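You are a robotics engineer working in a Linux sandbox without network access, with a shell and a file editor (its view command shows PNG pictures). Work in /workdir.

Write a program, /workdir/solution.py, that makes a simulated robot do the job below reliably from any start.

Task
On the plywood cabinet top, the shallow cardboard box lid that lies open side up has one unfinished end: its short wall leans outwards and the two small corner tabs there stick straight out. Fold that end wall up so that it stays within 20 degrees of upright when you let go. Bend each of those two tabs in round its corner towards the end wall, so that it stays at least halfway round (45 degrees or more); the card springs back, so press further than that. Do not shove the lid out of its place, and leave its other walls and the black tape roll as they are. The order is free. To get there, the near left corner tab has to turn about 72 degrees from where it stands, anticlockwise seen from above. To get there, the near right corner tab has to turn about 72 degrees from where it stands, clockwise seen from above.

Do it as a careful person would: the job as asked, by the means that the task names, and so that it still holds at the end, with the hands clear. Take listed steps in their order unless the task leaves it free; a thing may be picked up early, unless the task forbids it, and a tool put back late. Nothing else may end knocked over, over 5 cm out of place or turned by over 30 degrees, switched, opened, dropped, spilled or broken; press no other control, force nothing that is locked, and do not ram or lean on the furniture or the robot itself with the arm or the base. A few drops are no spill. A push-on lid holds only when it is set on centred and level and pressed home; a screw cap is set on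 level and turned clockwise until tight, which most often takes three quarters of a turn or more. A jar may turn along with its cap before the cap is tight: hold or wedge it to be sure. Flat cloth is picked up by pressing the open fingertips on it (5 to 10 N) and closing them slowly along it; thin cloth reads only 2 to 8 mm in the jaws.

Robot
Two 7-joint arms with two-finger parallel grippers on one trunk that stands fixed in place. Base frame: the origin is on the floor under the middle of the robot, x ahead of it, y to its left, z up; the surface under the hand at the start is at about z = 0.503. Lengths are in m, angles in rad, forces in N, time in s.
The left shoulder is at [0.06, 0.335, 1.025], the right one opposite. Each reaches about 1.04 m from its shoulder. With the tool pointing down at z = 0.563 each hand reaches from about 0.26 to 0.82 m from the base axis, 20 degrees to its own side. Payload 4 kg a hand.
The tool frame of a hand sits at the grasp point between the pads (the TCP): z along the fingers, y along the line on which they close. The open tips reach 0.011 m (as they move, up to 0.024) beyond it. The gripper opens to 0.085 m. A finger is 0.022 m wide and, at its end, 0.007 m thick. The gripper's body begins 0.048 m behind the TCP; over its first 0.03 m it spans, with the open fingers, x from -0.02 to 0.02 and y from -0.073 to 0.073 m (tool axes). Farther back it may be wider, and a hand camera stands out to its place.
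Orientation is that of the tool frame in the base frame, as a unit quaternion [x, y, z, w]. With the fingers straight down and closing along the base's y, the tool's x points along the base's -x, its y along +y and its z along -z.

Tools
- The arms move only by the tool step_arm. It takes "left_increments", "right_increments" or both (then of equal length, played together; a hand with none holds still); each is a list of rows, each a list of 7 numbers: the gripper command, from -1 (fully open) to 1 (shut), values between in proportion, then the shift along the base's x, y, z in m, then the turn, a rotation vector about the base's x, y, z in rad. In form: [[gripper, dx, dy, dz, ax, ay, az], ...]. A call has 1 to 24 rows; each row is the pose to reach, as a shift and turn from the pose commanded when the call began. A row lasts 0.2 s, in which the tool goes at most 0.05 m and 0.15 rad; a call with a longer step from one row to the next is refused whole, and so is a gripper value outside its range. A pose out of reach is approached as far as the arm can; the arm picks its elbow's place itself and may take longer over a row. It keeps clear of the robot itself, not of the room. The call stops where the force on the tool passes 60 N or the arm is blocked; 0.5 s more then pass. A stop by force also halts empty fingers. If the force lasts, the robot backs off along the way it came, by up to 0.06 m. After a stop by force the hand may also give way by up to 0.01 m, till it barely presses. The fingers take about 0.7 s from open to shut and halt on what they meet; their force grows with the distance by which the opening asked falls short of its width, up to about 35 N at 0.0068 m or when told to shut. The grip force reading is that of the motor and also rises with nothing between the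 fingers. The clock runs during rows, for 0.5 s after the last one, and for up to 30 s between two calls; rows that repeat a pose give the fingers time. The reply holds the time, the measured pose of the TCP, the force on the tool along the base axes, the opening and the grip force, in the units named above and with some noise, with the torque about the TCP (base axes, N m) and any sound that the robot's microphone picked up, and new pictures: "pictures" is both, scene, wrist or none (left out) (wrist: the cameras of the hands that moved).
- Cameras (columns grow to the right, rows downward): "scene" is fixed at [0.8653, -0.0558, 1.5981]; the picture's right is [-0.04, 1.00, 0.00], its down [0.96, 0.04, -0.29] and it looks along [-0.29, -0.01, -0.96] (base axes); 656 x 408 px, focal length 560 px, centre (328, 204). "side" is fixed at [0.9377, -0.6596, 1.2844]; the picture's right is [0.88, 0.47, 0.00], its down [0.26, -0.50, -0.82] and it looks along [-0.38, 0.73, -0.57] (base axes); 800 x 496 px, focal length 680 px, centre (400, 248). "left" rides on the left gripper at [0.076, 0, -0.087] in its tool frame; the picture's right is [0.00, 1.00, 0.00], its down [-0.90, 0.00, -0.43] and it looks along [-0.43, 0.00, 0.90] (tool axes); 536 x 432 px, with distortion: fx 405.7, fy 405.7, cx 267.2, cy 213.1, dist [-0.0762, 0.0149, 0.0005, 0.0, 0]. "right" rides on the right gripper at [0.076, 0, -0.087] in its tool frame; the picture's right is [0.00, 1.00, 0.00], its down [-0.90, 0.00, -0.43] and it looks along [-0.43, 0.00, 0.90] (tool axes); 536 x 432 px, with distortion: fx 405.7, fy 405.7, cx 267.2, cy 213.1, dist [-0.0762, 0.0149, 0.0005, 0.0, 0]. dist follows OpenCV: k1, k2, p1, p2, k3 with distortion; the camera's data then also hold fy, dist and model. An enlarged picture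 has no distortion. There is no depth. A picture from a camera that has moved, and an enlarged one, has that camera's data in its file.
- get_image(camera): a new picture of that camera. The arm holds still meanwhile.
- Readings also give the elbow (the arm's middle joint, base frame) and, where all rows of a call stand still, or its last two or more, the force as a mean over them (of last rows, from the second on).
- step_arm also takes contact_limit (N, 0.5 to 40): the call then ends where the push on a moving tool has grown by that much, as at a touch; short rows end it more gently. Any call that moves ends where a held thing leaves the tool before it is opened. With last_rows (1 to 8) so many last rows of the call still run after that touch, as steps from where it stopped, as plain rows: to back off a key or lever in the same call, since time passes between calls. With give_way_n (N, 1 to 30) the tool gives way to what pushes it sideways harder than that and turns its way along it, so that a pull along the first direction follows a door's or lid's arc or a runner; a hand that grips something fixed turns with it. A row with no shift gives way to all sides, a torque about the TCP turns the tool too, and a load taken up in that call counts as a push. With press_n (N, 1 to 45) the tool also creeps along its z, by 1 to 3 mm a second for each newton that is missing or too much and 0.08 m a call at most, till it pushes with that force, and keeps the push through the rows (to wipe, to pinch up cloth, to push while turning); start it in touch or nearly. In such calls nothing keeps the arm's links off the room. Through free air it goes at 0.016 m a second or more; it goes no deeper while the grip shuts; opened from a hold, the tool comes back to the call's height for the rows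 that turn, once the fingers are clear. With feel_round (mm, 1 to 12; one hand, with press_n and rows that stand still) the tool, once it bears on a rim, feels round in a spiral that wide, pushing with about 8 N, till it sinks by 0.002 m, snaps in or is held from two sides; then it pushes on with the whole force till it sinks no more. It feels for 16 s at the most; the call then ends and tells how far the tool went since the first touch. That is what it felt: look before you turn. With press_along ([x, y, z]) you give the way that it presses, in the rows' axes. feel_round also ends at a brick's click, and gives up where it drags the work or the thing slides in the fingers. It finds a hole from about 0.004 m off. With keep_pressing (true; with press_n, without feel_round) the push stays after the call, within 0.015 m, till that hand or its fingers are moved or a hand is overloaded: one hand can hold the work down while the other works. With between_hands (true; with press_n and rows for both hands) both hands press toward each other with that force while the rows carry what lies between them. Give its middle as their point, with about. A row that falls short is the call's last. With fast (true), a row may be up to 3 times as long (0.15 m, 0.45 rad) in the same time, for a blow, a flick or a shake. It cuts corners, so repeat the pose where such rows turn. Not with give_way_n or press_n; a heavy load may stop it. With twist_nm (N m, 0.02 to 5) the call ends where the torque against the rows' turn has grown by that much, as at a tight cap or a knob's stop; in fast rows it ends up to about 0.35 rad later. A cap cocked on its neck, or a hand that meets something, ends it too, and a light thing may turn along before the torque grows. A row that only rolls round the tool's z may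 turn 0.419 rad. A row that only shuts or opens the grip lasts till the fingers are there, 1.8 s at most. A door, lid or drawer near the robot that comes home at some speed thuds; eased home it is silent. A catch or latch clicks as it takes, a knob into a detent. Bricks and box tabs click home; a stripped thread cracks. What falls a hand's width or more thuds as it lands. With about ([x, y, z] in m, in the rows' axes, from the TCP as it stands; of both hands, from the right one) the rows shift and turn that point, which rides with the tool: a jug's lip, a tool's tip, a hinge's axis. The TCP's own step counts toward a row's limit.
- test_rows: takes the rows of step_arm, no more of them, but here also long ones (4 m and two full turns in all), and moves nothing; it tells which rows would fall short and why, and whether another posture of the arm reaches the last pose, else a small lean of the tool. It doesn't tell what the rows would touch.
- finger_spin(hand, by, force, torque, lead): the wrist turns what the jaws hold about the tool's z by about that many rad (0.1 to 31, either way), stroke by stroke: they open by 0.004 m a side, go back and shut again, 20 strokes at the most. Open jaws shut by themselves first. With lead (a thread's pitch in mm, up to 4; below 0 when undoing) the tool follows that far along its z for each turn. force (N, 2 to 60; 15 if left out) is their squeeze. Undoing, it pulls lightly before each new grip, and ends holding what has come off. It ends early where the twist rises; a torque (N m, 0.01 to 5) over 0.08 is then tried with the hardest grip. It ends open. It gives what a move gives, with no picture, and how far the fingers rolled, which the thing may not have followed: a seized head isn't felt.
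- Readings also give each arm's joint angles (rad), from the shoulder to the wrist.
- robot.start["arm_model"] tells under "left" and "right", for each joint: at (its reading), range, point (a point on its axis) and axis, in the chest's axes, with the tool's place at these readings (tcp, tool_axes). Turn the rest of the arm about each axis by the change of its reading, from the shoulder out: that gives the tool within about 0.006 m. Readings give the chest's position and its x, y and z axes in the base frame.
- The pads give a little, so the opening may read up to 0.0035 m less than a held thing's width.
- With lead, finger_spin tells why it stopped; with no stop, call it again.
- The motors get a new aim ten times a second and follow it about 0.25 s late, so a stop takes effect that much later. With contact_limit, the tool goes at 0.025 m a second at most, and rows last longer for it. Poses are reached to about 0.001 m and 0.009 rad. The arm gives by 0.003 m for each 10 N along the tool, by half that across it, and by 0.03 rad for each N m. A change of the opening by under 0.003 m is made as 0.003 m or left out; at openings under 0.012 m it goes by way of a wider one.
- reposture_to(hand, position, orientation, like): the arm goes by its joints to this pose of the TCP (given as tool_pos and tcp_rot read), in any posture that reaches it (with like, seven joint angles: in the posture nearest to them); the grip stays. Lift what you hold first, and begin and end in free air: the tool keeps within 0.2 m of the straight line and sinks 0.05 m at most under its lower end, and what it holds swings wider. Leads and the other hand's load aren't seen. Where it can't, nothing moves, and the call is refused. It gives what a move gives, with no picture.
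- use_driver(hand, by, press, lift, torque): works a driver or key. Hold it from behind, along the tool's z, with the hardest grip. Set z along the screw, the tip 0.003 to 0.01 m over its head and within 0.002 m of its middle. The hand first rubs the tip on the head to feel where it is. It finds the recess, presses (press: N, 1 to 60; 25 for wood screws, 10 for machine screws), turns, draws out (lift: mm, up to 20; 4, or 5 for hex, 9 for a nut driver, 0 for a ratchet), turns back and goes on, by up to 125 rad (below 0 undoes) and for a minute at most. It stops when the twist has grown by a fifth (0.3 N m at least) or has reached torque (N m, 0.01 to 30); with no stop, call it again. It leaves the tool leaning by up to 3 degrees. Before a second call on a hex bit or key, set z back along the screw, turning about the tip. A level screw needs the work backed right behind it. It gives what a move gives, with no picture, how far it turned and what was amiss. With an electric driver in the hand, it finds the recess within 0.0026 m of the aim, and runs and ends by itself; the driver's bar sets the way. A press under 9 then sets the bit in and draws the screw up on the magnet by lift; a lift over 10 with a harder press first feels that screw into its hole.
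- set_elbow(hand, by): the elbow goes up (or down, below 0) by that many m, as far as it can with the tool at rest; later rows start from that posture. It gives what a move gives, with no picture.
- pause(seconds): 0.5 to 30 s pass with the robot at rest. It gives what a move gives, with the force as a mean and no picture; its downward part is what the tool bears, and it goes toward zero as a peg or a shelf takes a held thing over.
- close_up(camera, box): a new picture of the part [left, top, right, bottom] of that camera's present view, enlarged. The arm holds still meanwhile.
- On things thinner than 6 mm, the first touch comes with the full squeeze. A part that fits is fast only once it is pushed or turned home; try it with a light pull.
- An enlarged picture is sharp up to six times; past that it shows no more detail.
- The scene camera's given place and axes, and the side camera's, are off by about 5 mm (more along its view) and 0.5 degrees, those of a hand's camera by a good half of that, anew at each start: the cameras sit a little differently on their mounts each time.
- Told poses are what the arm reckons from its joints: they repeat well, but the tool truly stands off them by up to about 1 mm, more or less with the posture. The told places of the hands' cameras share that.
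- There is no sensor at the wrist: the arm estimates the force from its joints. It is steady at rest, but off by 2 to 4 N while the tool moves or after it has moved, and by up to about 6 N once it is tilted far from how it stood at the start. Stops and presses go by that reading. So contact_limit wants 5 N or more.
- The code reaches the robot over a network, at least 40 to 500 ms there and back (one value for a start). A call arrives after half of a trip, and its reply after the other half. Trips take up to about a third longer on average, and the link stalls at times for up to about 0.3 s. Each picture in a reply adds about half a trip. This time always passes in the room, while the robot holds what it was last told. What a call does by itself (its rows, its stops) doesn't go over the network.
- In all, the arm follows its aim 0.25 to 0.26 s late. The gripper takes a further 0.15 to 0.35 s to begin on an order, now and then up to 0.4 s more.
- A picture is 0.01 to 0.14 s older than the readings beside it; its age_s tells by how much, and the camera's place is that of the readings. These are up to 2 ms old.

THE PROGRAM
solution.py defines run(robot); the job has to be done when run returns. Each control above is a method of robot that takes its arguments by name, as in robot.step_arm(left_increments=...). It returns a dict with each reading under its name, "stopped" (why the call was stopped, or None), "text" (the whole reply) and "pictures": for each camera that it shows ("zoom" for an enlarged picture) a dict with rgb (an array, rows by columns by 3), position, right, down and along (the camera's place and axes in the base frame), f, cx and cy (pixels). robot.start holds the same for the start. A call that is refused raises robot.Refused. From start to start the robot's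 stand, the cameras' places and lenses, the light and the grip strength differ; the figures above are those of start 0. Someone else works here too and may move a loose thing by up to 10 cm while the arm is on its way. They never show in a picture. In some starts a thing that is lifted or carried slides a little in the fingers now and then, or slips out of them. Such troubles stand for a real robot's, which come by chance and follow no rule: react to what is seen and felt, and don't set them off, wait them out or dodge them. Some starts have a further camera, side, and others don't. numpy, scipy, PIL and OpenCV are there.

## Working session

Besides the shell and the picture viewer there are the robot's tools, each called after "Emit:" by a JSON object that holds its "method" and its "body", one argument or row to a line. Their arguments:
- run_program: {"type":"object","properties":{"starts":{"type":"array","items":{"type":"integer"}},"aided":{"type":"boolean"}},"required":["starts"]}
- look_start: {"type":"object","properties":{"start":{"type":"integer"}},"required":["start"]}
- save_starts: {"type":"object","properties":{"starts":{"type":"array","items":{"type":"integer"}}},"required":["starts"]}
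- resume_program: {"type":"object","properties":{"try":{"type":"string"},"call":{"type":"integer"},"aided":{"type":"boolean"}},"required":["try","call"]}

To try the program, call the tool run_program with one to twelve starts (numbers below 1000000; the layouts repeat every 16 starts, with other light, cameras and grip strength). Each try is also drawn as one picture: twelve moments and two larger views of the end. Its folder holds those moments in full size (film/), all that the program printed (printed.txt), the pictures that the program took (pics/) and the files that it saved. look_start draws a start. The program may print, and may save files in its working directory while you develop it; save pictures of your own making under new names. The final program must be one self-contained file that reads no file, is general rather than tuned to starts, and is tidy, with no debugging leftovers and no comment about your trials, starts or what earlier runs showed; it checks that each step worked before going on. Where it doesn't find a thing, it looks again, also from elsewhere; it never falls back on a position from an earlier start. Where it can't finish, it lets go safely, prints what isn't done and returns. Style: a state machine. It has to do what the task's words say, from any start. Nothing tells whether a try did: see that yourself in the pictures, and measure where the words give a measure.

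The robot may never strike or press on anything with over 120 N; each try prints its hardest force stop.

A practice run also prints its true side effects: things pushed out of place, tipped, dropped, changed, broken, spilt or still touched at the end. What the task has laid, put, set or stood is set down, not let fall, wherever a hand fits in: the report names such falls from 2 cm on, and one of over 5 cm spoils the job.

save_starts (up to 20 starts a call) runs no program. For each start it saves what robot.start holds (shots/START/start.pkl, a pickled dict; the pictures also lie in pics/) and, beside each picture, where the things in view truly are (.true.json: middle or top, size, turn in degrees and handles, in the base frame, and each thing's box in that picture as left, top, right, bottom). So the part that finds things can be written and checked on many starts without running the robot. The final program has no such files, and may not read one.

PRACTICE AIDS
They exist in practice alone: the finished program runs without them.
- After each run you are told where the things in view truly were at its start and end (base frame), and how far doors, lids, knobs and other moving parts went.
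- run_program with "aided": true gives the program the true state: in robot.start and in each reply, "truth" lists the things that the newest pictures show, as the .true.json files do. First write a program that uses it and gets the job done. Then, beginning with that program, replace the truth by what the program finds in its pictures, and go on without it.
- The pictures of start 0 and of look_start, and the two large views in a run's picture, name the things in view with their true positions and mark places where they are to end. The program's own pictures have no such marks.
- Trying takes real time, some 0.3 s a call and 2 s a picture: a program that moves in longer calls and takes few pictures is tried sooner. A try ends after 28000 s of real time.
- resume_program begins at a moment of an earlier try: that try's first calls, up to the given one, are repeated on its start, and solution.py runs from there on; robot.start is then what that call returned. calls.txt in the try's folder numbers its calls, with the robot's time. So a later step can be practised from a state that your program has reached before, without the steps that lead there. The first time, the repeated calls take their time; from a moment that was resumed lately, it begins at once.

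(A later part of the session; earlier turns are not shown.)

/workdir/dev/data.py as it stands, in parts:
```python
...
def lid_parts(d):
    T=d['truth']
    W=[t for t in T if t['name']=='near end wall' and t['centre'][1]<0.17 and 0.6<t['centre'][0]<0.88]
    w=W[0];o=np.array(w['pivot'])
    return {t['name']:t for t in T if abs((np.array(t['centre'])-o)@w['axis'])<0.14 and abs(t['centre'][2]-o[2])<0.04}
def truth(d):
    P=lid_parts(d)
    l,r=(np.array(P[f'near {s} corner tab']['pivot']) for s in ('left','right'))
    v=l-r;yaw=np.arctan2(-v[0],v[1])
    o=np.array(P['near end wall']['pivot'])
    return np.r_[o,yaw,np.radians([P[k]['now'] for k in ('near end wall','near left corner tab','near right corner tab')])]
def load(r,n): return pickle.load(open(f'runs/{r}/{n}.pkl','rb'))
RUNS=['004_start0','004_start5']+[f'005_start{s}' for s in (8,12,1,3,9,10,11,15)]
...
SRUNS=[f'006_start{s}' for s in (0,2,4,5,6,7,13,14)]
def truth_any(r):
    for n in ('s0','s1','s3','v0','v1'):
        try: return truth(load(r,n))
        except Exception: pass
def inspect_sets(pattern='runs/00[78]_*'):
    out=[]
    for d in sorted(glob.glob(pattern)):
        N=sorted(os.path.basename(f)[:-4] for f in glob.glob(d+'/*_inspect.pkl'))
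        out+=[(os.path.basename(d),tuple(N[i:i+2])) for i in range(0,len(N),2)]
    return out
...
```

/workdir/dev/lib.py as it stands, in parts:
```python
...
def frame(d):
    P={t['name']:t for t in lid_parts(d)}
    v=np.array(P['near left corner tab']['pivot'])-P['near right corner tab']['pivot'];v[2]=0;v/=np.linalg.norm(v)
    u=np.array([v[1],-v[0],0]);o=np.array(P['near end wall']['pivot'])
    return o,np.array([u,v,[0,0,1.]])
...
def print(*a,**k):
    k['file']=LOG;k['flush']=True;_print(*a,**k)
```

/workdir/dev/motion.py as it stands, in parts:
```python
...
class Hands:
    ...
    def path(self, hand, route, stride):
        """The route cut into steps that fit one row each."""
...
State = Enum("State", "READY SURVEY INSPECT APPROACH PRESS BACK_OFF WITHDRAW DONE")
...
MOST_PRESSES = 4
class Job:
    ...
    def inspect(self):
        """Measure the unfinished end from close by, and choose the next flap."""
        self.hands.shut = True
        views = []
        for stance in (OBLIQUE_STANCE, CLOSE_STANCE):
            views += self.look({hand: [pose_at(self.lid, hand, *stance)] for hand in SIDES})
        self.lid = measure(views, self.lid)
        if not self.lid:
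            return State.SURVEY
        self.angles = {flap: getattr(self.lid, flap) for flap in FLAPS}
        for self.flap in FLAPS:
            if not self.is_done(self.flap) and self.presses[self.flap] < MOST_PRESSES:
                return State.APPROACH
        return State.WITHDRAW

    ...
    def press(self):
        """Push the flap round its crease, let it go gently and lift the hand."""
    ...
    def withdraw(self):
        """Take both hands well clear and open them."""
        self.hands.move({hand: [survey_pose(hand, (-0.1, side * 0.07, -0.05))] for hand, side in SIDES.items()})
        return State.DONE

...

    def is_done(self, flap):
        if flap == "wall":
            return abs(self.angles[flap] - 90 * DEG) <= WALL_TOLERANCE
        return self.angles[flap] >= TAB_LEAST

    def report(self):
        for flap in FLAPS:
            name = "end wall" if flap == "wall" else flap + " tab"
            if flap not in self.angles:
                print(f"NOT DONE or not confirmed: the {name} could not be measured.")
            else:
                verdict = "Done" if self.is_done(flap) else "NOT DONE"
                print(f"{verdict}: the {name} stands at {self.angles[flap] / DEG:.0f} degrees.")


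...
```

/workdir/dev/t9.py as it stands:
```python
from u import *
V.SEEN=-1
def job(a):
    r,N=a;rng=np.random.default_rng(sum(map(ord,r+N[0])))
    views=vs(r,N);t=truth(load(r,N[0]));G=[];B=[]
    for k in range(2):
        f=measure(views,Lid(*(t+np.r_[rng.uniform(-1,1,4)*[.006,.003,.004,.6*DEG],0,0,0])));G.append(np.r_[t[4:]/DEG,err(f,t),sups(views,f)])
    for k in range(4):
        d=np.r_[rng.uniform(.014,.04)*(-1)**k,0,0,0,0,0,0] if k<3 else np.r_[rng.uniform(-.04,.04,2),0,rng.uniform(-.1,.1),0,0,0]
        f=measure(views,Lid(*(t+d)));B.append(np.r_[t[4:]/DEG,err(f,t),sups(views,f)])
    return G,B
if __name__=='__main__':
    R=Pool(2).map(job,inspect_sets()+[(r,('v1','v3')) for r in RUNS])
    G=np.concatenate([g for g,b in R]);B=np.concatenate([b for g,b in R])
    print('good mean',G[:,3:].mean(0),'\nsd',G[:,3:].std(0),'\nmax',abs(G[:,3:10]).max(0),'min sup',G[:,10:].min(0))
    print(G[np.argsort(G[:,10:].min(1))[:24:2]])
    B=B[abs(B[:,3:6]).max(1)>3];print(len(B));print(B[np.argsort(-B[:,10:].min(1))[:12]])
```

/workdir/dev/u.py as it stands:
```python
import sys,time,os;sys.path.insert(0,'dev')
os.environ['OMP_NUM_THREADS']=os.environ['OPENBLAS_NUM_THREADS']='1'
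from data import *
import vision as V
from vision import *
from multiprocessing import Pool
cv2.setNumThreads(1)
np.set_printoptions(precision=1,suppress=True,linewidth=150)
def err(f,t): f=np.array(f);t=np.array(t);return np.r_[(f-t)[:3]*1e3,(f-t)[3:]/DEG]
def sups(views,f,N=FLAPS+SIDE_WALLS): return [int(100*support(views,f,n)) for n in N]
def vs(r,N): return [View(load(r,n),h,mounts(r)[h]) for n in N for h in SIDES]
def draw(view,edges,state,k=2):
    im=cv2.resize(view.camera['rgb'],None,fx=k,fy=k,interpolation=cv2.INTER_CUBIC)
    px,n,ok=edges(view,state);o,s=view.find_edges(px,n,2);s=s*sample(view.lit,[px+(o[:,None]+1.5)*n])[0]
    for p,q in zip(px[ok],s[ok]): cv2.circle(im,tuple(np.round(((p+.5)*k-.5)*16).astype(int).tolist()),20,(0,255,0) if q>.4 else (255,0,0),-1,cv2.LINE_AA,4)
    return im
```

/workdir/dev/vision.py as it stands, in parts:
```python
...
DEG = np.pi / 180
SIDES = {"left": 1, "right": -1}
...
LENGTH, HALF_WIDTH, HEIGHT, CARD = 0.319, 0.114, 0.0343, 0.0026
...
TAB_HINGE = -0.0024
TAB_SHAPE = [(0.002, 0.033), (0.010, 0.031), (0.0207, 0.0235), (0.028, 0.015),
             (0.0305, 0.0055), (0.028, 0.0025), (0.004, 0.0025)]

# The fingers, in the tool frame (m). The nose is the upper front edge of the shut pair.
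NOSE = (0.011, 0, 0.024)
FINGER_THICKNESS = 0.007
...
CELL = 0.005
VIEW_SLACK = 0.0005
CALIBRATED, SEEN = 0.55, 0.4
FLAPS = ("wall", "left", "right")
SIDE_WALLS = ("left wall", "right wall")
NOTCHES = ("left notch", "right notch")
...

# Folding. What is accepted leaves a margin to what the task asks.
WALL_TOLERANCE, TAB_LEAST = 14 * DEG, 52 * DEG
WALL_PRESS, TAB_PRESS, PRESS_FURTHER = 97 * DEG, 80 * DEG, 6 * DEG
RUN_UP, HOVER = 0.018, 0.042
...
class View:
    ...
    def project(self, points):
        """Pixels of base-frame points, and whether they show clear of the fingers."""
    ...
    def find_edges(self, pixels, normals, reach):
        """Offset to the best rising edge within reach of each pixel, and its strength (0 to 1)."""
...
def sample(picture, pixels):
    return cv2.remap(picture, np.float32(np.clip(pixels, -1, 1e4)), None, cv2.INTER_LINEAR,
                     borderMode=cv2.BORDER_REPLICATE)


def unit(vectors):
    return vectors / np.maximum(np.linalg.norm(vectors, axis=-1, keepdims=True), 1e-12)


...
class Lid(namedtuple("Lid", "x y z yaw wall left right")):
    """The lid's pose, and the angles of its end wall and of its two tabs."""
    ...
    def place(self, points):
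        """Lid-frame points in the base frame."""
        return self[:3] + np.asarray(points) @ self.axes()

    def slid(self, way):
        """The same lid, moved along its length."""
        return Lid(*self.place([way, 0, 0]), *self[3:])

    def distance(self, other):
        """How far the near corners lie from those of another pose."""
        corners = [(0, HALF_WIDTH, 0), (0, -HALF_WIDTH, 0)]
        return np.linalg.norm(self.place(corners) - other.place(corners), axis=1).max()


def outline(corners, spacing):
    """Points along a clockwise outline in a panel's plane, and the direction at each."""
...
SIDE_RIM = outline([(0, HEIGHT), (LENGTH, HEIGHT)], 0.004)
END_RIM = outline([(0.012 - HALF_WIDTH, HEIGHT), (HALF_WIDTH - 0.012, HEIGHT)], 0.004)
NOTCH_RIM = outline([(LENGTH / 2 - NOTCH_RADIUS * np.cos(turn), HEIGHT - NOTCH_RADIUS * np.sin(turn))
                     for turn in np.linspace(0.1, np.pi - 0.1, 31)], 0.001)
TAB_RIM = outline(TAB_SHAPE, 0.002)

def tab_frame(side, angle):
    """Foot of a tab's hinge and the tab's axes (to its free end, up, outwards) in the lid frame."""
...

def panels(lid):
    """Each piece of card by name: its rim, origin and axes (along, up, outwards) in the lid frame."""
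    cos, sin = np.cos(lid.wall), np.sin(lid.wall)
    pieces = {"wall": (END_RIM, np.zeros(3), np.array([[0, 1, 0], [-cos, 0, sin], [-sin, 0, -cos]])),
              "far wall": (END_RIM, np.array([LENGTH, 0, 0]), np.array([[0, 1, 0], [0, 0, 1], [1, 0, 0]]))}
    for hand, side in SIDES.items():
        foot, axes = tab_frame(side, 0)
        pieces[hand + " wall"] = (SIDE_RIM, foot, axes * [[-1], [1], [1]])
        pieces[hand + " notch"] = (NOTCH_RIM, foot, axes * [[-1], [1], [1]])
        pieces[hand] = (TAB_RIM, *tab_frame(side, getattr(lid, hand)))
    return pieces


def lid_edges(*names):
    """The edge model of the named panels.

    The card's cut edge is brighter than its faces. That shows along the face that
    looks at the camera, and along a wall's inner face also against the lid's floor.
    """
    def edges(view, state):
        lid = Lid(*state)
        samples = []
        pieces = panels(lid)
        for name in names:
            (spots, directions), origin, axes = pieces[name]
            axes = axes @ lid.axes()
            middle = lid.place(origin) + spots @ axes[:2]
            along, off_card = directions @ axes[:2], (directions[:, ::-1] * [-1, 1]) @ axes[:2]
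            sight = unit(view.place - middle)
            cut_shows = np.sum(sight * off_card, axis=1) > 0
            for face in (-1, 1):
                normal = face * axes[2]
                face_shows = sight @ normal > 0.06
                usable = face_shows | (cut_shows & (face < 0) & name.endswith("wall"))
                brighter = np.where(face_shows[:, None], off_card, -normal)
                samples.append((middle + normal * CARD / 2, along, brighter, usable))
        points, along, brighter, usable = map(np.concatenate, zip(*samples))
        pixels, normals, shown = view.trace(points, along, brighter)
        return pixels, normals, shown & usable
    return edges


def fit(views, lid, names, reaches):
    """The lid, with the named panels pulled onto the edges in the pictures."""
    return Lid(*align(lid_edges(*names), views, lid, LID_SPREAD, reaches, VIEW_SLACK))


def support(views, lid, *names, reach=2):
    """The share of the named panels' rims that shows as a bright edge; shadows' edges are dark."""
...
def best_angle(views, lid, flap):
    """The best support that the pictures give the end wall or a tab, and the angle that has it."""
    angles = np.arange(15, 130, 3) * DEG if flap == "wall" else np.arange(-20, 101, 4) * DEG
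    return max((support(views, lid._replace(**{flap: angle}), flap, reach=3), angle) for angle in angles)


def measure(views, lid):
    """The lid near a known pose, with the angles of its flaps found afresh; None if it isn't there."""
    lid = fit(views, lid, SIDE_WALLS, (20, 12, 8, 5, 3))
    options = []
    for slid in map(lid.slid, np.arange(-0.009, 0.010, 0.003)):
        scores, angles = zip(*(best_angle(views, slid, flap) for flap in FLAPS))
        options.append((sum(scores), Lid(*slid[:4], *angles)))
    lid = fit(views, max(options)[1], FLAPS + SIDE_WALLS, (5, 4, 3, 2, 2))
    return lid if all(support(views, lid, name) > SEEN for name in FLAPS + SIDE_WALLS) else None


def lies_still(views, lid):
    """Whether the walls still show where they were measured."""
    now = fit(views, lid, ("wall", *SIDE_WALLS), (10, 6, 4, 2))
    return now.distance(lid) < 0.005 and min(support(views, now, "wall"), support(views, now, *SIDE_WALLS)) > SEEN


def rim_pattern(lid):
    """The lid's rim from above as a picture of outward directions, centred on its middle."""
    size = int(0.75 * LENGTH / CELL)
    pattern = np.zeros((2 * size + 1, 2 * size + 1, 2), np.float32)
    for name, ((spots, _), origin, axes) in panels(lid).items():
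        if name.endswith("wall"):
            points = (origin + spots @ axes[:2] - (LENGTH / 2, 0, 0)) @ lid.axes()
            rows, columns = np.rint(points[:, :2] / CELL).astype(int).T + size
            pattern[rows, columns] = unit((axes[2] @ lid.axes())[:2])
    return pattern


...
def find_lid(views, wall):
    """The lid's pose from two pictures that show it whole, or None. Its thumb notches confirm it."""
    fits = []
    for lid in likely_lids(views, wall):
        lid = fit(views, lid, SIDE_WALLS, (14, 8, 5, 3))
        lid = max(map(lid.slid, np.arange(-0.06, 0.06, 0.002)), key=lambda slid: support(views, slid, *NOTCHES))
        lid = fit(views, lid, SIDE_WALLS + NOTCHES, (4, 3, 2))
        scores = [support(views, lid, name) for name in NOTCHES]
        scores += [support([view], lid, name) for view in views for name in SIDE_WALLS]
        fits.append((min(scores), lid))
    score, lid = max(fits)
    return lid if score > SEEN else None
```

```bash
cd /workdir && cat > dev/t11.py <<'E'
from u import *
A=pickle.load(open('/tmp/land.pkl','rb'))
def g(x,lo,hi): return np.clip((x-lo)/(hi-lo),0,1)
print(len(TAB_RIM[0]));print((TAB_RIM[0].T*1e3).astype(int))
for lo,hi in ((0,10),(40,55),(55,65),(80,95)):
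    X=[]
    for r,N,t,D in A:
        for flap in SIDES:
            if lo<getattr(t,flap)/DEG<hi:
                X.append(max((x for (sl,fl,a),x in D.items() if fl==flap and abs(sl)<2 and abs(a-getattr(t,flap)/DEG)<8),key=lambda x:(x[:,0]*g(x[:,2],-.4,-.15)).mean()))
    X=np.concatenate(X);s=X[:,0]*g(X[:,2],-.4,-.15)
    print(np.array([int(99*s[X[:,3]==i].mean()) for i in range(len(TAB_RIM[0]))]),lo)
for nm,sel in (('all',99),('20',20),('16',16)):
    M=[];TT=[]
    def F(x,fl):
        if fl!='wall': x=x[x[:,3]<sel]
        return (x[:,0]*g(x[:,2],-.4,-.15)).sum()/(len(x)+10)*100
    for r,N,t,D in A:
        S={k:F(x,k[1]) for k,x in D.items()};m=[];tt=[]
        for flap in FLAPS:
            ta=getattr(t,flap)/DEG
            T=[(abs(a-ta)<8,s) for (sl,fl,a),s in S.items() if fl==flap and abs(sl)<2 and not 8<=abs(a-ta)<14]
            m.append(max(s for k,s in T if k)-max(s for k,s in T if not k));tt.append(max(s for k,s in T if k))
        tot={sl:sum(max(s for (q,fl,a),s in S.items() if q==sl and fl==flap) for flap in FLAPS) for sl in {k[0] for k in S}}
        m.append(max(s for k,s in tot.items() if abs(k)<2)-max(s for k,s in tot.items() if abs(k)>2));M.append(m);TT.append(tt)
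    M=np.array(M);print(f'{nm:5}',M.min(0),np.percentile(M,15,axis=0),np.median(M,0),np.min(TT,0),np.median(TT,0))
E
python dev/t11.py
```

```text
36
[[ 3  5  7  9 10 12 13 15 16 18 19 21 22 23 24 26 27 28 28 29 29 30 29 28 27 25 23 21 19 17 15 13 11  9  6  4]
 [32 32 31 31 30 29 28 27 26 25 24 22 21 19 18 17 15 14 12 10  8  6  4  3  2  2  2  2  2  2  2  2  2  2  2  2]]
[98 98 98 98 98 98 98 98 98 98 97 98 98 98 98 98 94 87 91 97 97 92 84 78 69 67 57 45 40 35 32 29 36 36 32 24] 0
[98 95 98 98 98 98 98 98 98 98 98 95 97 97 98 98 96 81 74 85 90 74 66 74 63 56 53 52 51 50 46 43 37 33 31 29] 40
[98 98 98 98 98 98 98 98 98 97 97 95 79 94 98 98 98 91 84 86 98 92 67 79 71 67 46 30 32 33 32 28 26 25 24 29] 55
[46 59 80 82 92 98 91 81 69 41 28 31 45 73 79 71 58 29  8 12 12  2 18 26 46 42 42 43 66 70 79 92 98 98 97 97] 80
all   [11.6  1.3  6.4 30.9] [14.9 27.8 37.7 38.6] [39.8 33.4 44.  52.5] [63.  46.8 50.2] [91.5 64.  76.5]
20    [11.6  8.6 12.1 37.8] [14.9 39.1 37.4 56.2] [39.8 46.9 45.9 61.6] [63.  41.7 53.4] [91.5 83.9 84.9]
16    [11.6  8.8 18.4 45. ] [14.9 39.2 36.4 48.9] [39.8 43.8 42.4 56.3] [63.  46.5 60.8] [91.5 82.3 82.7]
```

```bash
cd /workdir && python - <<'E'
s=open('dev/vision.py').read()
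a=s.index('TAB_SHAPE = ');b=s.index('\n# The fingers')
s=s[:a]+"TAB_TOP = [(0.002, 0.033), (0.010, 0.031), (0.0207, 0.0235), (0.0275, 0.0156)]\n"+s[b:]
s=s.replace("outline(TAB_SHAPE, 0.002)","outline(TAB_TOP, 0.001)")
a=s.index('def panels(lid)');b=s.index('def lid_edges')
s=s[:a]+'''def panel(lid, name):
    """A piece of card: its rim, and its origin and axes (along, up, outwards) in the lid frame."""
    if name == "wall":
        cos, sin = np.cos(lid.wall), np.sin(lid.wall)
        return END_RIM, np.zeros(3), np.array([[0, 1, 0], [-cos, 0, sin], [-sin, 0, -cos]])
    if name == "far wall":
        return END_RIM, np.array([LENGTH, 0, 0]), np.array([[0, 1, 0], [0, 0, 1], [1, 0, 0]])
    if name in SIDES:
        return TAB_RIM, *tab_frame(SIDES[name], getattr(lid, name))
    foot, axes = tab_frame(SIDES[name.split()[0]], 0)
    return NOTCH_RIM if name in NOTCHES else SIDE_RIM, foot * (0, 1, 1), axes * [[-1], [1], [1]]


'''+s[b:]
s=s.replace('''        pieces = panels(lid)
''','').replace("pieces[name]","panel(lid, name)")
s=s.replace('''    for name, ((spots, _), origin, axes) in panels(lid).items():
        if name.endswith("wall"):
            points = (origin + spots @ axes[:2] - (LENGTH / 2, 0, 0)) @ lid.axes()
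            rows, columns = np.rint(points[:, :2] / CELL).astype(int).T + size
            pattern[rows, columns] = unit((axes[2] @ lid.axes())[:2])
''','''    for name in ("wall", "far wall", *SIDE_WALLS):
        (spots, _), origin, axes = panel(lid, name)
        points = (origin + spots @ axes[:2] - (LENGTH / 2, 0, 0)) @ lid.axes()
        rows, columns = np.rint(points[:, :2] / CELL).astype(int).T + size
        pattern[rows, columns] = unit((axes[2] @ lid.axes())[:2])
''')
s=s.replace("np.arange(-0.009, 0.010, 0.003)","np.arange(-0.024, 0.025, 0.003)").replace("np.arange(-20, 101, 4)","np.arange(-16, 97, 4)").replace("np.arange(15, 130, 3)","np.arange(15, 121, 3)")
open('dev/vision.py','w').write(s)
E
sed -i 's/for k in range(2):/for k in range(1):/; s/for k in range(4):/for k in (0,1,3):/; s/uniform(.014,.04)/uniform(.02,.06)/; s/:24:2/:10/' dev/t9.py; time python dev/t9.py
```

```text
good mean [-0.3  0.2  0.2  0.   0.4  0.   0.3 82.5 85.4 87.2 88.5 87.6] 
sd [ 0.6  0.5  0.9  0.1  0.5  0.3  0.3 12.5  7.5  7.7  0.7  1.7] 
max [2.1 0.8 2.3 0.3 1.7 0.8 1.2] min sup [58. 53. 60. 87. 79.]
[[88.7 86.2 59.7 -0.4  0.4 -0.8 -0.2  0.  -0.8  0.3 90.  53.  90.  87.  88. ]
 [42.1  3.   3.  -0.6  0.5  0.1  0.3  0.7  0.2  0.2 58.  89.  90.  88.  85. ]
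 [42.1  3.   3.  -0.6  0.4  0.3 -0.2  0.7  0.3  0.2 58.  90.  90.  89.  88. ]
 [42.1  3.   3.  -0.6  0.3  0.1  0.2  0.8  0.3  0.5 60.  89.  90.  88.  84. ]
 [42.1  3.   3.  -2.1 -0.3 -0.7 -0.1  1.4  0.3  1.2 65.  88.  60.  89.  79. ]
 [88.1 85.9 85.9  0.2  0.5  0.3 -0.  -0.1 -0.6 -0.1 89.  63.  75.  88.  85. ]
 [42.1  3.   3.  -1.9 -0.6 -0.1 -0.   1.7  0.6  0.6 63.  90.  90.  89.  87. ]
 [42.1  3.   3.   0.   0.5  0.   0.1  0.5  0.   0.  63.  89.  90.  89.  88. ]
 [42.1  3.   3.   0.  -0.4 -1.5  0.1  1.4  0.3  0.5 63.  89.  90.  87.  87. ]
 [42.1  3.   3.  -0.6  0.6  2.   0.   0.2 -0.1 -0.1 64.  90.  90.  89.  88. ]]
110
[[ 89.4   3.    3.   14.1   0.4   0.1   0.1 -20.7  -6.7  -6.1  91.   43.   43.   87.   87. ]
 [ 88.7  59.4  59.8  33.   -0.2   0.3   0.1 -46.5 -66.8 -66.8  49.   38.   38.   87.   87. ]
 [ 42.1   3.    3.   13.5   1.8   2.1   0.  -21.8  -6.8  -7.1  37.   43.   39.   88.   87. ]
 [ 88.   59.1  60.2  33.5   3.6   2.5   0.  -47.  -66.6 -67.5  47.   37.   39.   86.   85. ]
 [ 60.1   3.    3.   17.    1.5   0.9  -0.2 -22.8  -9.   -7.7  67.   37.   36.   88.   87. ]
 [ 89.4   3.    3.   21.3   1.8  -0.1   0.1 -31.6  -9.3  -8.5  90.   39.   36.   87.   87. ]
 [ 42.1   3.    3.   12.2  -0.6  -0.5  -0.1 -20.4  -7.2  -6.1  39.   41.   35.   88.   87. ]
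 [ 78.3   3.    3.   29.   -1.   -0.8  -0.  -39.5 -11.3 -11.4  49.   38.   35.   85.   86. ]
 [ 42.1   3.    3.   14.2  -0.3  -0.8  -0.1 -22.3  -7.9  -7.8  43.   44.   34.   86.   87. ]
 [ 42.1   3.    3.   15.5  -1.2   0.6   0.2 -24.3  -8.1  -7.1  45.   41.   34.   87.   86. ]
 [ 42.1   3.    3.   15.5   1.3  -0.5  -0.  -23.1  -7.8  -8.   40.   42.   33.   88.   87. ]
 [ 42.1   3.    3.    8.8  -0.2   1.7   0.1 -12.5  -7.7  -4.2  44.   33.   43.   88.   88. ]]
real	3m47.462s
user	6m57.383s
sys	0m0.321s
```

```bash
cd /workdir && cat > dev/t12.py <<'E'
from u import *
for r,N in inspect_sets()+[(r,('v1','v3')) for r in RUNS]:
    t=Lid(*truth(load(r,N[0])))
    if t.wall>1.3: continue
    views=vs(r,N);f=fit(views,t,FLAPS+SIDE_WALLS,(8,5,4,3,2,2));o=[]
    for v in views:
        px,n,ok=lid_edges('wall')(v,f);of,s=v.find_edges(px,n,2);l=sample(v.lit,[px+(of[:,None]+1.5)*n])[0];k=len(s)//2
        ok2=v.project(f.place(panel(f,'wall')[0][0]@panel(f,'wall')[2][:2]))[1]
        o.append([f'{100*s[sl][ok2].mean():.0f}/{100*l[sl][ok2].mean():.0f}'+('' if ok[sl].any() else 'x') for sl in (slice(0,k),slice(k,None))])
    print(r,int(t.wall/DEG),err(f,t)[[0,2,4]],sups(views,f)[0],' | '.join(map(' '.join,o)))
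E
python dev/t12.py
```

```text
007_start2 42 [0.1 0.  0.5] 63 70/100 100/94x | 69/100 100/97x | 62/99 94/91x | 65/100 94/92x
007_start2 71 [0.3 0.1 0.2] 92 93/100 99/100 | 92/100 99/100 | 96/100 100/95x | 95/100 100/98x
007_start7 42 [-0.8 -0.9  1.1] 68 80/100 100/92x | 81/100 100/98x | 56/98 90/86x | 65/98 91/87x
008_start11 42 [-1.9 -0.1  1.6] 63 72/100 100/91x | 71/100 100/95x | 60/100 100/94x | 61/100 94/88x
008_start11 68 [-1.8  0.4  1.1] 93 93/100 100/100 | 92/100 100/100 | 100/100 100/95x | 99/100 100/98x
008_start12 42 [-0.6  0.1  0.7] 58 71/100 100/93x | 61/100 100/88x | 59/97 97/85x | 53/98 91/84x
008_start12 60 [-0.4 -0.1  0.4] 80 93/100 53/78 | 88/100 39/83 | 93/99 100/96x | 86/100 100/86x
008_start14 42 [-0.6  2.   0.2] 64 70/99 100/93x | 71/100 100/98x | 64/99 100/94x | 65/100 99/92x
008_start14 63 [-0.5  1.7 -0.3] 92 93/100 98/99 | 95/100 96/97 | 99/100 100/95x | 98/100 100/98x
008_start3 42 [-0.6  0.3  0.7] 58 64/100 100/91x | 64/100 100/97x | 58/100 100/94x | 61/100 97/92x
008_start3 60 [-0.4  0.7  0.5] 77 92/100 41/72 | 94/100 55/65 | 93/100 100/96x | 93/100 100/98x
004_start0 42 [0.2 1.5 0. ] 68 80/100 100/98x | 79/100 100/98x | 62/100 100/93x | 62/100 100/89x
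004_start5 42 [ 0.  -1.5  1.4] 63 76/100 100/93x | 72/100 100/95x | 55/100 100/91x | 59/100 100/91x
005_start8 42 [-0.  -1.   0.3] 68 77/100 100/95x | 79/100 100/98x | 60/100 100/91x | 68/100 100/93x
005_start12 42 [-0.6  0.1  0.8] 60 76/100 100/96x | 64/100 100/91x | 60/98 100/88x | 54/99 100/86x
005_start1 42 [-0.4 -0.7  1.2] 67 78/100 100/98x | 74/100 100/98x | 65/100 100/95x | 63/100 100/95x
005_start3 42 [-0.6 -0.3  1.1] 65 72/100 100/95x | 77/100 100/98x | 58/100 100/91x | 64/100 100/95x
005_start9 42 [-0.6  0.5  0.8] 69 84/100 100/95x | 82/99 100/98x | 59/98 100/89x | 60/99 100/92x
005_start10 42 [-0.7  1.3  0.2] 67 79/100 100/97x | 79/100 100/99x | 62/100 100/92x | 60/100 99/94x
005_start11 42 [-2.1 -0.6  1.4] 64 76/100 100/96x | 73/100 100/98x | 60/100 100/93x | 60/98 92/83x
005_start15 42 [ 0.   0.4 -0. ] 65 75/100 100/94x | 80/99 100/97x | 55/100 100/90x | 60/100 100/92x
```

```bash
cd /workdir && python - <<'E'
s=open('dev/vision.py').read()
s=s.replace('''                usable = face_shows | (cut_shows & (face < 0) & name.endswith("wall"))
''','''                darker_beyond = name == "wall" or (name in SIDE_WALLS and face < 0)
                usable = face_shows | (cut_shows & darker_beyond)
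''').replace('''    looks at the camera, and along a wall's inner face also against the lid's floor.
''','''    looks at the camera, and also where the lid's floor or a shadow lies beyond the edge.
''').replace("SEEN = 0.55, 0.4","SEEN = 0.55, 0.45")
open('dev/vision.py','w').write(s)
E
time python dev/t9.py
cat > dev/t13.py <<'E'
from u import *
def chk(views,lid):
    now = fit(views, lid, ("wall", *SIDE_WALLS), (10, 6, 4, 2))
    return now.distance(lid)*1e3,100*support(views, now, "wall"),100*support(views, now, *SIDE_WALLS),(now.wall-lid.wall)/DEG
G=[];B=[];rng=np.random.default_rng(0)
for d in sorted(glob.glob('runs/00[78]_*')):
    r=os.path.basename(d);N=inspect_sets(d)[0][1];t0=Lid(*truth(load(r,N[0])));f=fit(vs(r,N),t0,FLAPS+SIDE_WALLS,(8,5,4,3,2,2))
    for p in sorted(glob.glob(d+'/*_approach.pkl')):
        n=os.path.basename(p)[:-4];w=[t['now'] for t in lid_parts(load(r,n)).values() if t['name']=='near end wall'][0]
        lid=f._replace(wall=w*DEG);views=vs(r,[n]);G.append((int(n[:2]),w,*chk(views,lid)))
        for s in (-.02,-.01,.01,.02): B.append((int(n[:2]),w,s*1e3,*chk(views,lid.slid(s))))
G=np.array(G);B=np.array(B)
for k in np.unique(G[:,0])[:10]: print(k,G[G[:,0]==k][:,1:].min(0),G[G[:,0]==k][:,1:].max(0))
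print(G.min(0),G.max(0))
ok=(B[:,3]<5)&(B[:,4:6].min(1)>45);print(ok.mean(),B[ok][:15])
E
python dev/t13.py
```

```text
good mean [-0.3  0.2  0.2  0.   0.3  0.   0.3 86.7 85.4 87.2 88.5 87.6] 
sd [0.6 0.5 0.9 0.1 0.4 0.3 0.3 6.7 7.5 7.7 0.7 1.8] 
max [2.  0.8 2.3 0.3 1.3 0.8 1.3] min sup [72. 53. 60. 87. 78.]
[[88.7 86.2 59.7 -0.4  0.4 -0.8 -0.2  0.  -0.8  0.3 90.  53.  90.  87.  88. ]
 [42.1  3.   3.  -2.  -0.4 -0.7 -0.   1.1  0.3  1.3 79.  88.  60.  89.  78. ]
 [88.1 85.9 85.9  0.2  0.5  0.3 -0.  -0.1 -0.6 -0.1 89.  63.  75.  88.  85. ]
 [89.4 85.7 88.9  0.4  0.1  0.2  0.2  0.2 -0.3  0.3 92.  73.  64.  89.  88. ]
 [89.4 86.5 89.1 -0.1  0.   0.2  0.1 -0.  -0.1  0.1 91.  69.  65.  89.  88. ]
 [89.4 86.  89.5 -0.2  0.4  2.3  0.   0.  -0.6  0.4 92.  70.  65.  88.  89. ]
 [89.  86.1 88.3 -0.8 -0.5 -0.2  0.   0.3 -0.6  0.3 91.  70.  70.  89.  88. ]
 [42.1  3.   3.  -0.6  0.5  0.1  0.3  0.1  0.2  0.1 72.  89.  90.  88.  85. ]
 [42.1  3.   3.  -0.6  0.3  0.1  0.2  0.3  0.3  0.4 75.  89.  90.  88.  84. ]
 [60.1  3.   3.  -0.5  0.4 -0.   0.2  0.4  0.1  0.1 75.  89.  90.  88.  85. ]]
111
[[ 89.4   3.    3.   14.3   0.4   0.    0.1 -20.9  -6.8  -6.1  92.   43.   43.   87.   87. ]
 [ 42.1   3.    3.   10.2  -0.7   0.6   0.2 -16.   -6.3  -4.8  50.   39.   39.   88.   86. ]
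 [ 88.7  59.4  59.8  33.5  -0.2   0.2   0.1 -47.  -66.8 -67.1  50.   37.   39.   86.   86. ]
 [ 42.1   3.    3.   10.5  -0.1  -0.7  -0.  -17.2  -6.7  -6.   49.   42.   36.   86.   87. ]
 [ 60.1   3.    3.   16.8   1.4   1.   -0.2 -22.5  -9.   -7.6  42.   36.   37.   88.   87. ]
 [ 42.1   3.    3.   14.9   1.3  -0.5   0.  -23.5  -7.6  -7.8  47.   42.   35.   88.   87. ]
 [ 89.4   3.    3.   21.2   1.8  -0.1   0.1 -31.3  -9.3  -8.4  92.   40.   35.   87.   87. ]
 [ 78.3   3.    3.   28.5  -1.   -0.8  -0.  -39.  -11.4 -11.3  56.   38.   34.   86.   87. ]
 [ 89.4   3.    3.   20.6  -0.3   0.1   0.  -32.3  -9.5  -8.9  92.   38.   34.   87.   87. ]
 [ 68.9   3.    3.   20.9  -0.1   0.5   0.  -30.5 -10.   -9.3  69.   36.   34.   87.   87. ]
 [ 42.1   3.    3.    7.3  -0.1   1.6   0.1 -11.3  -6.9  -3.4  55.   33.   43.   88.   88. ]
 [ 42.1   3.    3.  -27.4  -1.2   0.4  -0.2  39.9  97.4  96.7  59.   33.   33.   84.   84. ]]
4.0 [42.1  1.5 41.4 67.4  1.9] [42.1  2.2 59.7 77.9  4.9]
5.0 [42.1  1.  48.4 62.2 -0. ] [42.1  2.2 64.1 68.4  1.3]
8.0 [60.1  0.7 73.8 72.9 -0.4] [78.3  1.8 86.4 82.8  1.9]
9.0 [60.1  1.2 80.  63.  -3.8] [78.3  2.8 87.3 67.3 -0.6]
12.0 [89.4  0.7 81.2 80.1 -0.9] [89.4  3.  85.7 81.8  0.7]
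13.0 [89.4  1.2 79.4 81.4  0.2] [89.4  2.7 83.  83.5  2.1]
14.0 [88.9  0.2 80.2 75.8 -1.4] [89.1  2.6 83.1 78.1  0.1]
15.0 [88.9  1.  76.6 77.2 -0.5] [89.1  2.6 81.5 79.8  1.1]
18.0 [88.6  0.6 84.2 79.8 -1.2] [88.9  3.3 88.  82.1  1. ]
19.0 [88.6  1.2 84.1 75.   0.1] [88.9  3.1 85.4 79.3  3. ]
[ 4.  42.1  0.2 41.4 62.2 -3.8] [33.  89.4  3.7 88.  83.5  4.9]
0.0 []
real	3m41.352s
user	6m42.406s
sys	0m0.314s
```

```bash
cd /workdir && cat > dev/t14.py <<'E'
from u import *
r=sys.argv[1];N=inspect_sets('runs/'+r)[0][1];t0=Lid(*truth(load(r,N[0])));f=fit(vs(r,N),t0,FLAPS+SIDE_WALLS,(8,5,4,3,2,2));out=[]
for n in sys.argv[2:]:
    w=[t['now'] for t in lid_parts(load(r,n)).values() if t['name']=='near end wall'][0]
    views=vs(r,[n]);now=fit(views,f._replace(wall=w*DEG),("wall",*SIDE_WALLS),(10,6,4,2));print(err(now,f),sups(views,now),[v.drift*1e3 for v in views])
    out.append(np.vstack([draw(v,lid_edges(*FLAPS,*SIDE_WALLS),now,1.2) for v in views]))
cv2.imwrite('dev/t.png',np.hstack(out)[...,::-1])
E
python dev/t14.py 008_start12 04_approach 05_approach 13_approach
```

```text
[-1.1 -0.5 -0.5 -0.1  1.9  0.   0. ] [59, 0, 72, 0, 69] [array([-0.2,  0. , -0. ]), array([ 0.2, -0. ,  0. ])]
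[-0.5 -0.9  1.3 -0.1  0.2  0.   0. ] [64, 0, 75, 0, 66] [array([-0.1, -0. , -0. ]), array([ 0.1, -0. ,  0. ])]
[ 0.4 -0.1 -1.4 -0.  47.4  0.   0. ] [79, 64, 75, 71, 67] [array([-0.2, -0. , -0.1]), array([0.2, 0. , 0.1])]
```

View /workdir/dev/t.png

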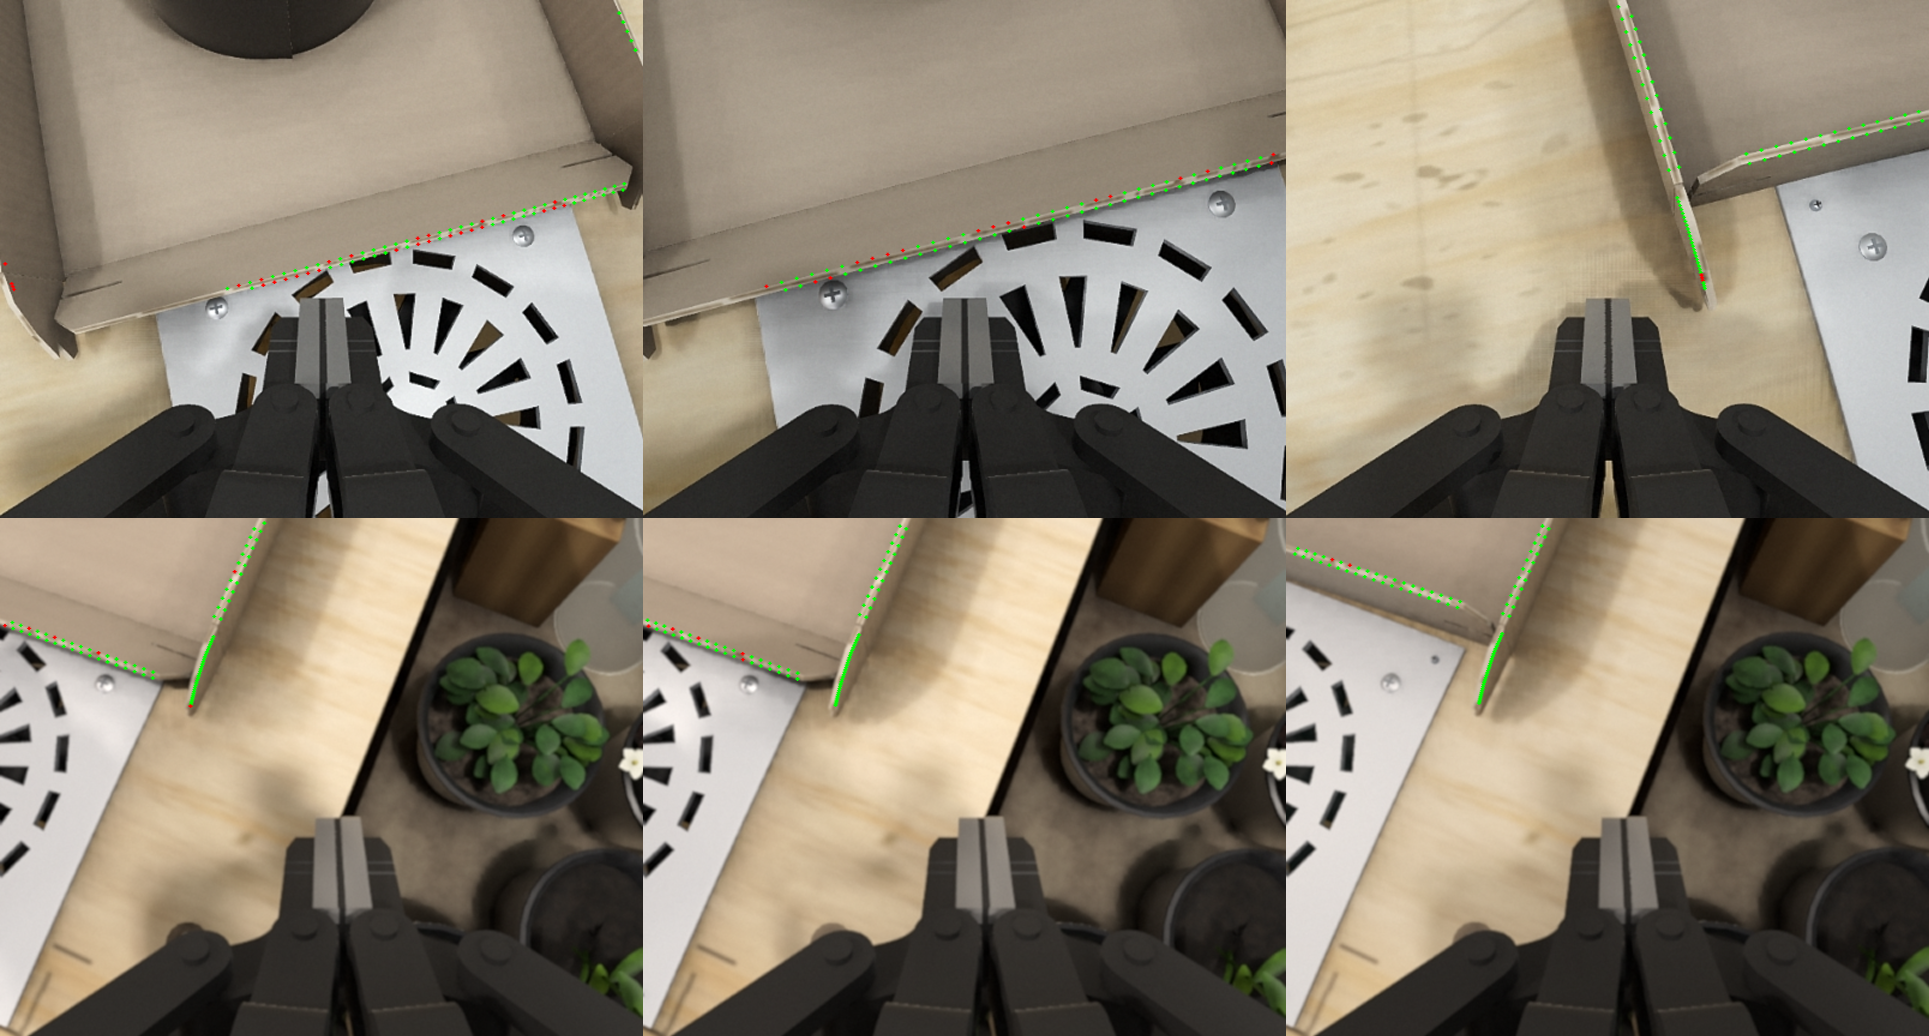

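```bash
cd /workdir && cat > dev/t13.py <<'E'
from u import *
def chk(views,lid,idle):
    v=[views[idle=='right']];o=[]
    for R in (4,6):
        o+=[min(support(views,lid,'wall',reach=R),support(views,lid,*SIDE_WALLS,reach=R),support(views,lid,*SIDES,reach=R)),
         min(support(v,lid,n,reach=R) for n in ('wall',idle,idle+' wall'))]
    return np.array(o)*100
G=[];B={};rng=np.random.default_rng(0)
for d in sorted(glob.glob('runs/00[78]_*')):
    r=os.path.basename(d);S=inspect_sets(d)
    for p in sorted(glob.glob(d+'/*_approach.pkl')):
        n=os.path.basename(p)[:-4];N=[N for _,N in S if N[0]<n][-1]
        if int(n[:2])-int(N[1][:2])>2: continue
        lid=fit(vs(r,N),Lid(*truth(load(r,N[0]))),FLAPS+SIDE_WALLS,(8,5,4,3,2,2))
        D=load(r,n);idle=max(SIDES,key=lambda h:D[h+'_tool_pos'][2])
        views=vs(r,[n]);G.append(chk(views,lid,idle))
        for s in (.005,.01,.02,.05):
            for a in np.arange(8)*np.pi/4: B.setdefault(s,[]).append(chk(views,Lid(*lid.place([s*np.cos(a),s*np.sin(a),0]),*lid[3:]),idle))
print(len(G),np.min(G,0),np.percentile(G,10,0),np.median(G,0))
for s,b in B.items(): print(s,np.max(b,0),np.percentile(b,95,0))
E
python dev/t13.py
```

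```text
72 [51.2 30.8 56.2 30.8] [62.8 40.4 65.8 40.4] [77.5 69.8 77.5 69.8]
0.005 [38.4 46.6 46.9 46.6] [14.4 15.7 21.5 20.5]
0.01 [38.2 34.6 48.6 49.3] [17.2 14.3 24.3 25.8]
0.02 [36.  28.9 41.  28.9] [10.7 12.6 15.3 16. ]
0.05 [13.1 12.7 14.1 15.8] [7.5 8.4 8.5 9. ]
```

```bash
cd /workdir && python - <<'E'
s=open('dev/vision.py').read()
a=s.index('def lies_still');b=s.index('def rim_pattern')
s=s[:a]+'''def lies_still(views, lid):
    """Whether the end wall, the side walls and the tabs still show where they were measured."""
    return all(support(views, lid, *names, reach=5) > GLIMPSED for names in (["wall"], SIDE_WALLS, TABS))


'''+s[b:]
s=s.replace("CALIBRATED, SEEN = 0.55, 0.45","CALIBRATED, SEEN, GLIMPSED = 0.55, 0.45, 0.3").replace('FLAPS = ("wall", "left", "right")','TABS = tuple(SIDES)\nFLAPS = ("wall", *TABS)')
open('dev/vision.py','w').write(s)
E
cat > dev/t3.py <<'E'
from u import *
import inspect
exec(inspect.getsource(V.find_lid).replace('return lid if score > SEEN else None','return fits'))
def job(a):
    r,n=a
    views=vs(r,[n]);t=truth_any(r) if r<'007' else truth(load(r,'02_inspect'));t0=time.time()
    F=find_lid(views,45*DEG);f=max(F)[1]
    return f'{r} {n} bad {max([s for s,f in F if f.distance(Lid(*t))>.008]+[0]):.2f} good {sum(f.distance(Lid(*t))<.008 and s>.45 for s,f in F)} {err(f,t)[:4]} {max(F)[0]:.2f}'
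if __name__=='__main__':
    for l in Pool(os.cpu_count()).imap(job,[(r,'v0') for r in RUNS[:5]]+[(r,n) for r in SRUNS[:4] for n in ('s0','s1','s2','s3')]+[(os.path.basename(d),n) for d in sorted(glob.glob('runs/00[78]*')) for n in ('00_ready','01_survey')]): print(l)
E
python dev/t3.py
```

```text
004_start0 v0 bad 0.00 good 0 [0.  0.8 0.7 0.2] 0.30
004_start5 v0 bad 0.00 good 0 [191.1 362.4 -44.8  -5. ] 0.00
005_start8 v0 bad 0.00 good 6 [-0.1  0.8 -1.   0. ] 0.75
005_start12 v0 bad 0.00 good 4 [-0.2  0.8 -1.9  0.2] 0.64
005_start1 v0 bad 0.00 good 8 [-1.  -0.4 -1.6 -0.1] 0.75
006_start0 s0 bad 0.00 good 9 [0.6 1.  0.4 0.2] 0.77
006_start0 s1 bad 0.00 good 9 [ 0.9  0.8 -0.5  0.2] 0.74
006_start0 s2 bad 0.03 good 0 [ -5.6 160.3   1.9  -3.7] 0.03
006_start0 s3 bad 0.00 good 8 [1.8 1.2 0.9 0.2] 0.65
006_start2 s0 bad 0.00 good 8 [ 0.2  1.1 -0.8  0.2] 0.75
006_start2 s1 bad 0.00 good 7 [ 0.8  0.9 -1.3  0.1] 0.69
006_start2 s2 bad 0.03 good 0 [ 0.8  0.5 -1.9  0.2] 0.12
006_start2 s3 bad 0.01 good 9 [ 0.7  1.1 -0.4  0.2] 0.72
006_start4 s0 bad 0.00 good 8 [-1.8 -0.  -1.9 -0. ] 0.75
006_start4 s1 bad 0.04 good 7 [-1.5 -0.2 -2.7 -0.2] 0.79
006_start4 s2 bad 0.09 good 4 [-0.8 -0.7 -1.9  0.1] 0.59
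006_start4 s3 bad 0.00 good 8 [-1.3 -0.6 -2.7 -0.1] 0.74
006_start5 s0 bad 0.09 good 7 [ 1.1 -0.1 -2.6  0.1] 0.66
006_start5 s1 bad 0.01 good 8 [ 0.7 -0.4 -2.3  0.1] 0.68
006_start5 s2 bad 0.04 good 0 [-10.7 159.6  -3.4  -3.9] 0.04
006_start5 s3 bad 0.00 good 9 [ 1.7 -0.9 -2.6  0.1] 0.70
007_start2 00_ready bad 0.02 good 1 [ 1.2  1.1 -1.   0.3] 0.67
007_start2 01_survey bad 0.00 good 9 [ 0.5  1.2 -0.3  0.3] 0.68
007_start7 00_ready bad 0.08 good 7 [-0.5  0.5 -2.6  0.1] 0.58
007_start7 01_survey bad 0.00 good 8 [-0.5  0.3 -3.2  0. ] 0.58
008_start11 00_ready bad 0.56 good 1 [-1.7 -1.9 -1.7  0. ] 0.63
008_start11 01_survey bad 0.00 good 9 [-1.7 -1.3 -1.9  0.1] 0.71
008_start12 00_ready bad 0.00 good 8 [ 1.2  0.6 -1.   0.3] 0.72
008_start12 01_survey bad 0.00 good 7 [ 1.4  0.8 -1.4  0.2] 0.69
008_start14 00_ready bad 0.00 good 7 [-0.6  1.1  2.   0.2] 0.65
008_start14 01_survey bad 0.00 good 6 [-0.1  0.4  1.5  0.1] 0.72
008_start3 00_ready bad 0.00 good 9 [-0.1  0.2  0.2 -0.1] 0.66
008_start3 01_survey bad 0.00 good 7 [ 0.6 -0.3 -0.2 -0.1] 0.73
```

```bash
cd /workdir && python - <<'E'
s=open('dev/vision.py').read()
s=s.replace("return lid if score > SEEN else None","return lid if score > GLIMPSED else None")
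s=s.replace('''# Folding. What is accepted leaves a margin to what the task asks.
WALL_TOLERANCE, TAB_LEAST = 14 * DEG, 52 * DEG
''','''# Folding: what the task asks, the margin kept for the card's creep, and how far to press.
WALL_TOLERANCE, TAB_LEAST, MARGIN = 20 * DEG, 45 * DEG, 8 * DEG
''')
open('dev/vision.py','w').write(s)
s=open('dev/motion.py').read()
s=s.replace('''        for self.flap in FLAPS:
            if not self.is_done(self.flap) and self.presses[self.flap] < MOST_PRESSES:
                return State.APPROACH
''','''        tabs_are_free = self.margin("wall") >= 0
        for flap in FLAPS if tabs_are_free else ["wall"]:
            if self.margin(flap) < MARGIN and self.presses[flap] < MOST_PRESSES:
                self.flap = flap
                return State.APPROACH
''')
a=s.index('    def is_done');b=s.index('    def report')
s=s[:a]+'''    def margin(self, flap):
        """By how much a flap's angle is better than the task asks."""
        angle = self.angles[flap]
        return WALL_TOLERANCE - abs(angle - 90 * DEG) if flap == "wall" else angle - TAB_LEAST

'''+s[b:]
s=s.replace("self.is_done(flap)","self.margin(flap) >= 0").replace("well clear and open them.","well clear.")
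open('dev/motion.py','w').write(s)
E
cat dev/vision.py dev/motion.py dev/spy.py > solution.py
```

```text
(no output)
```

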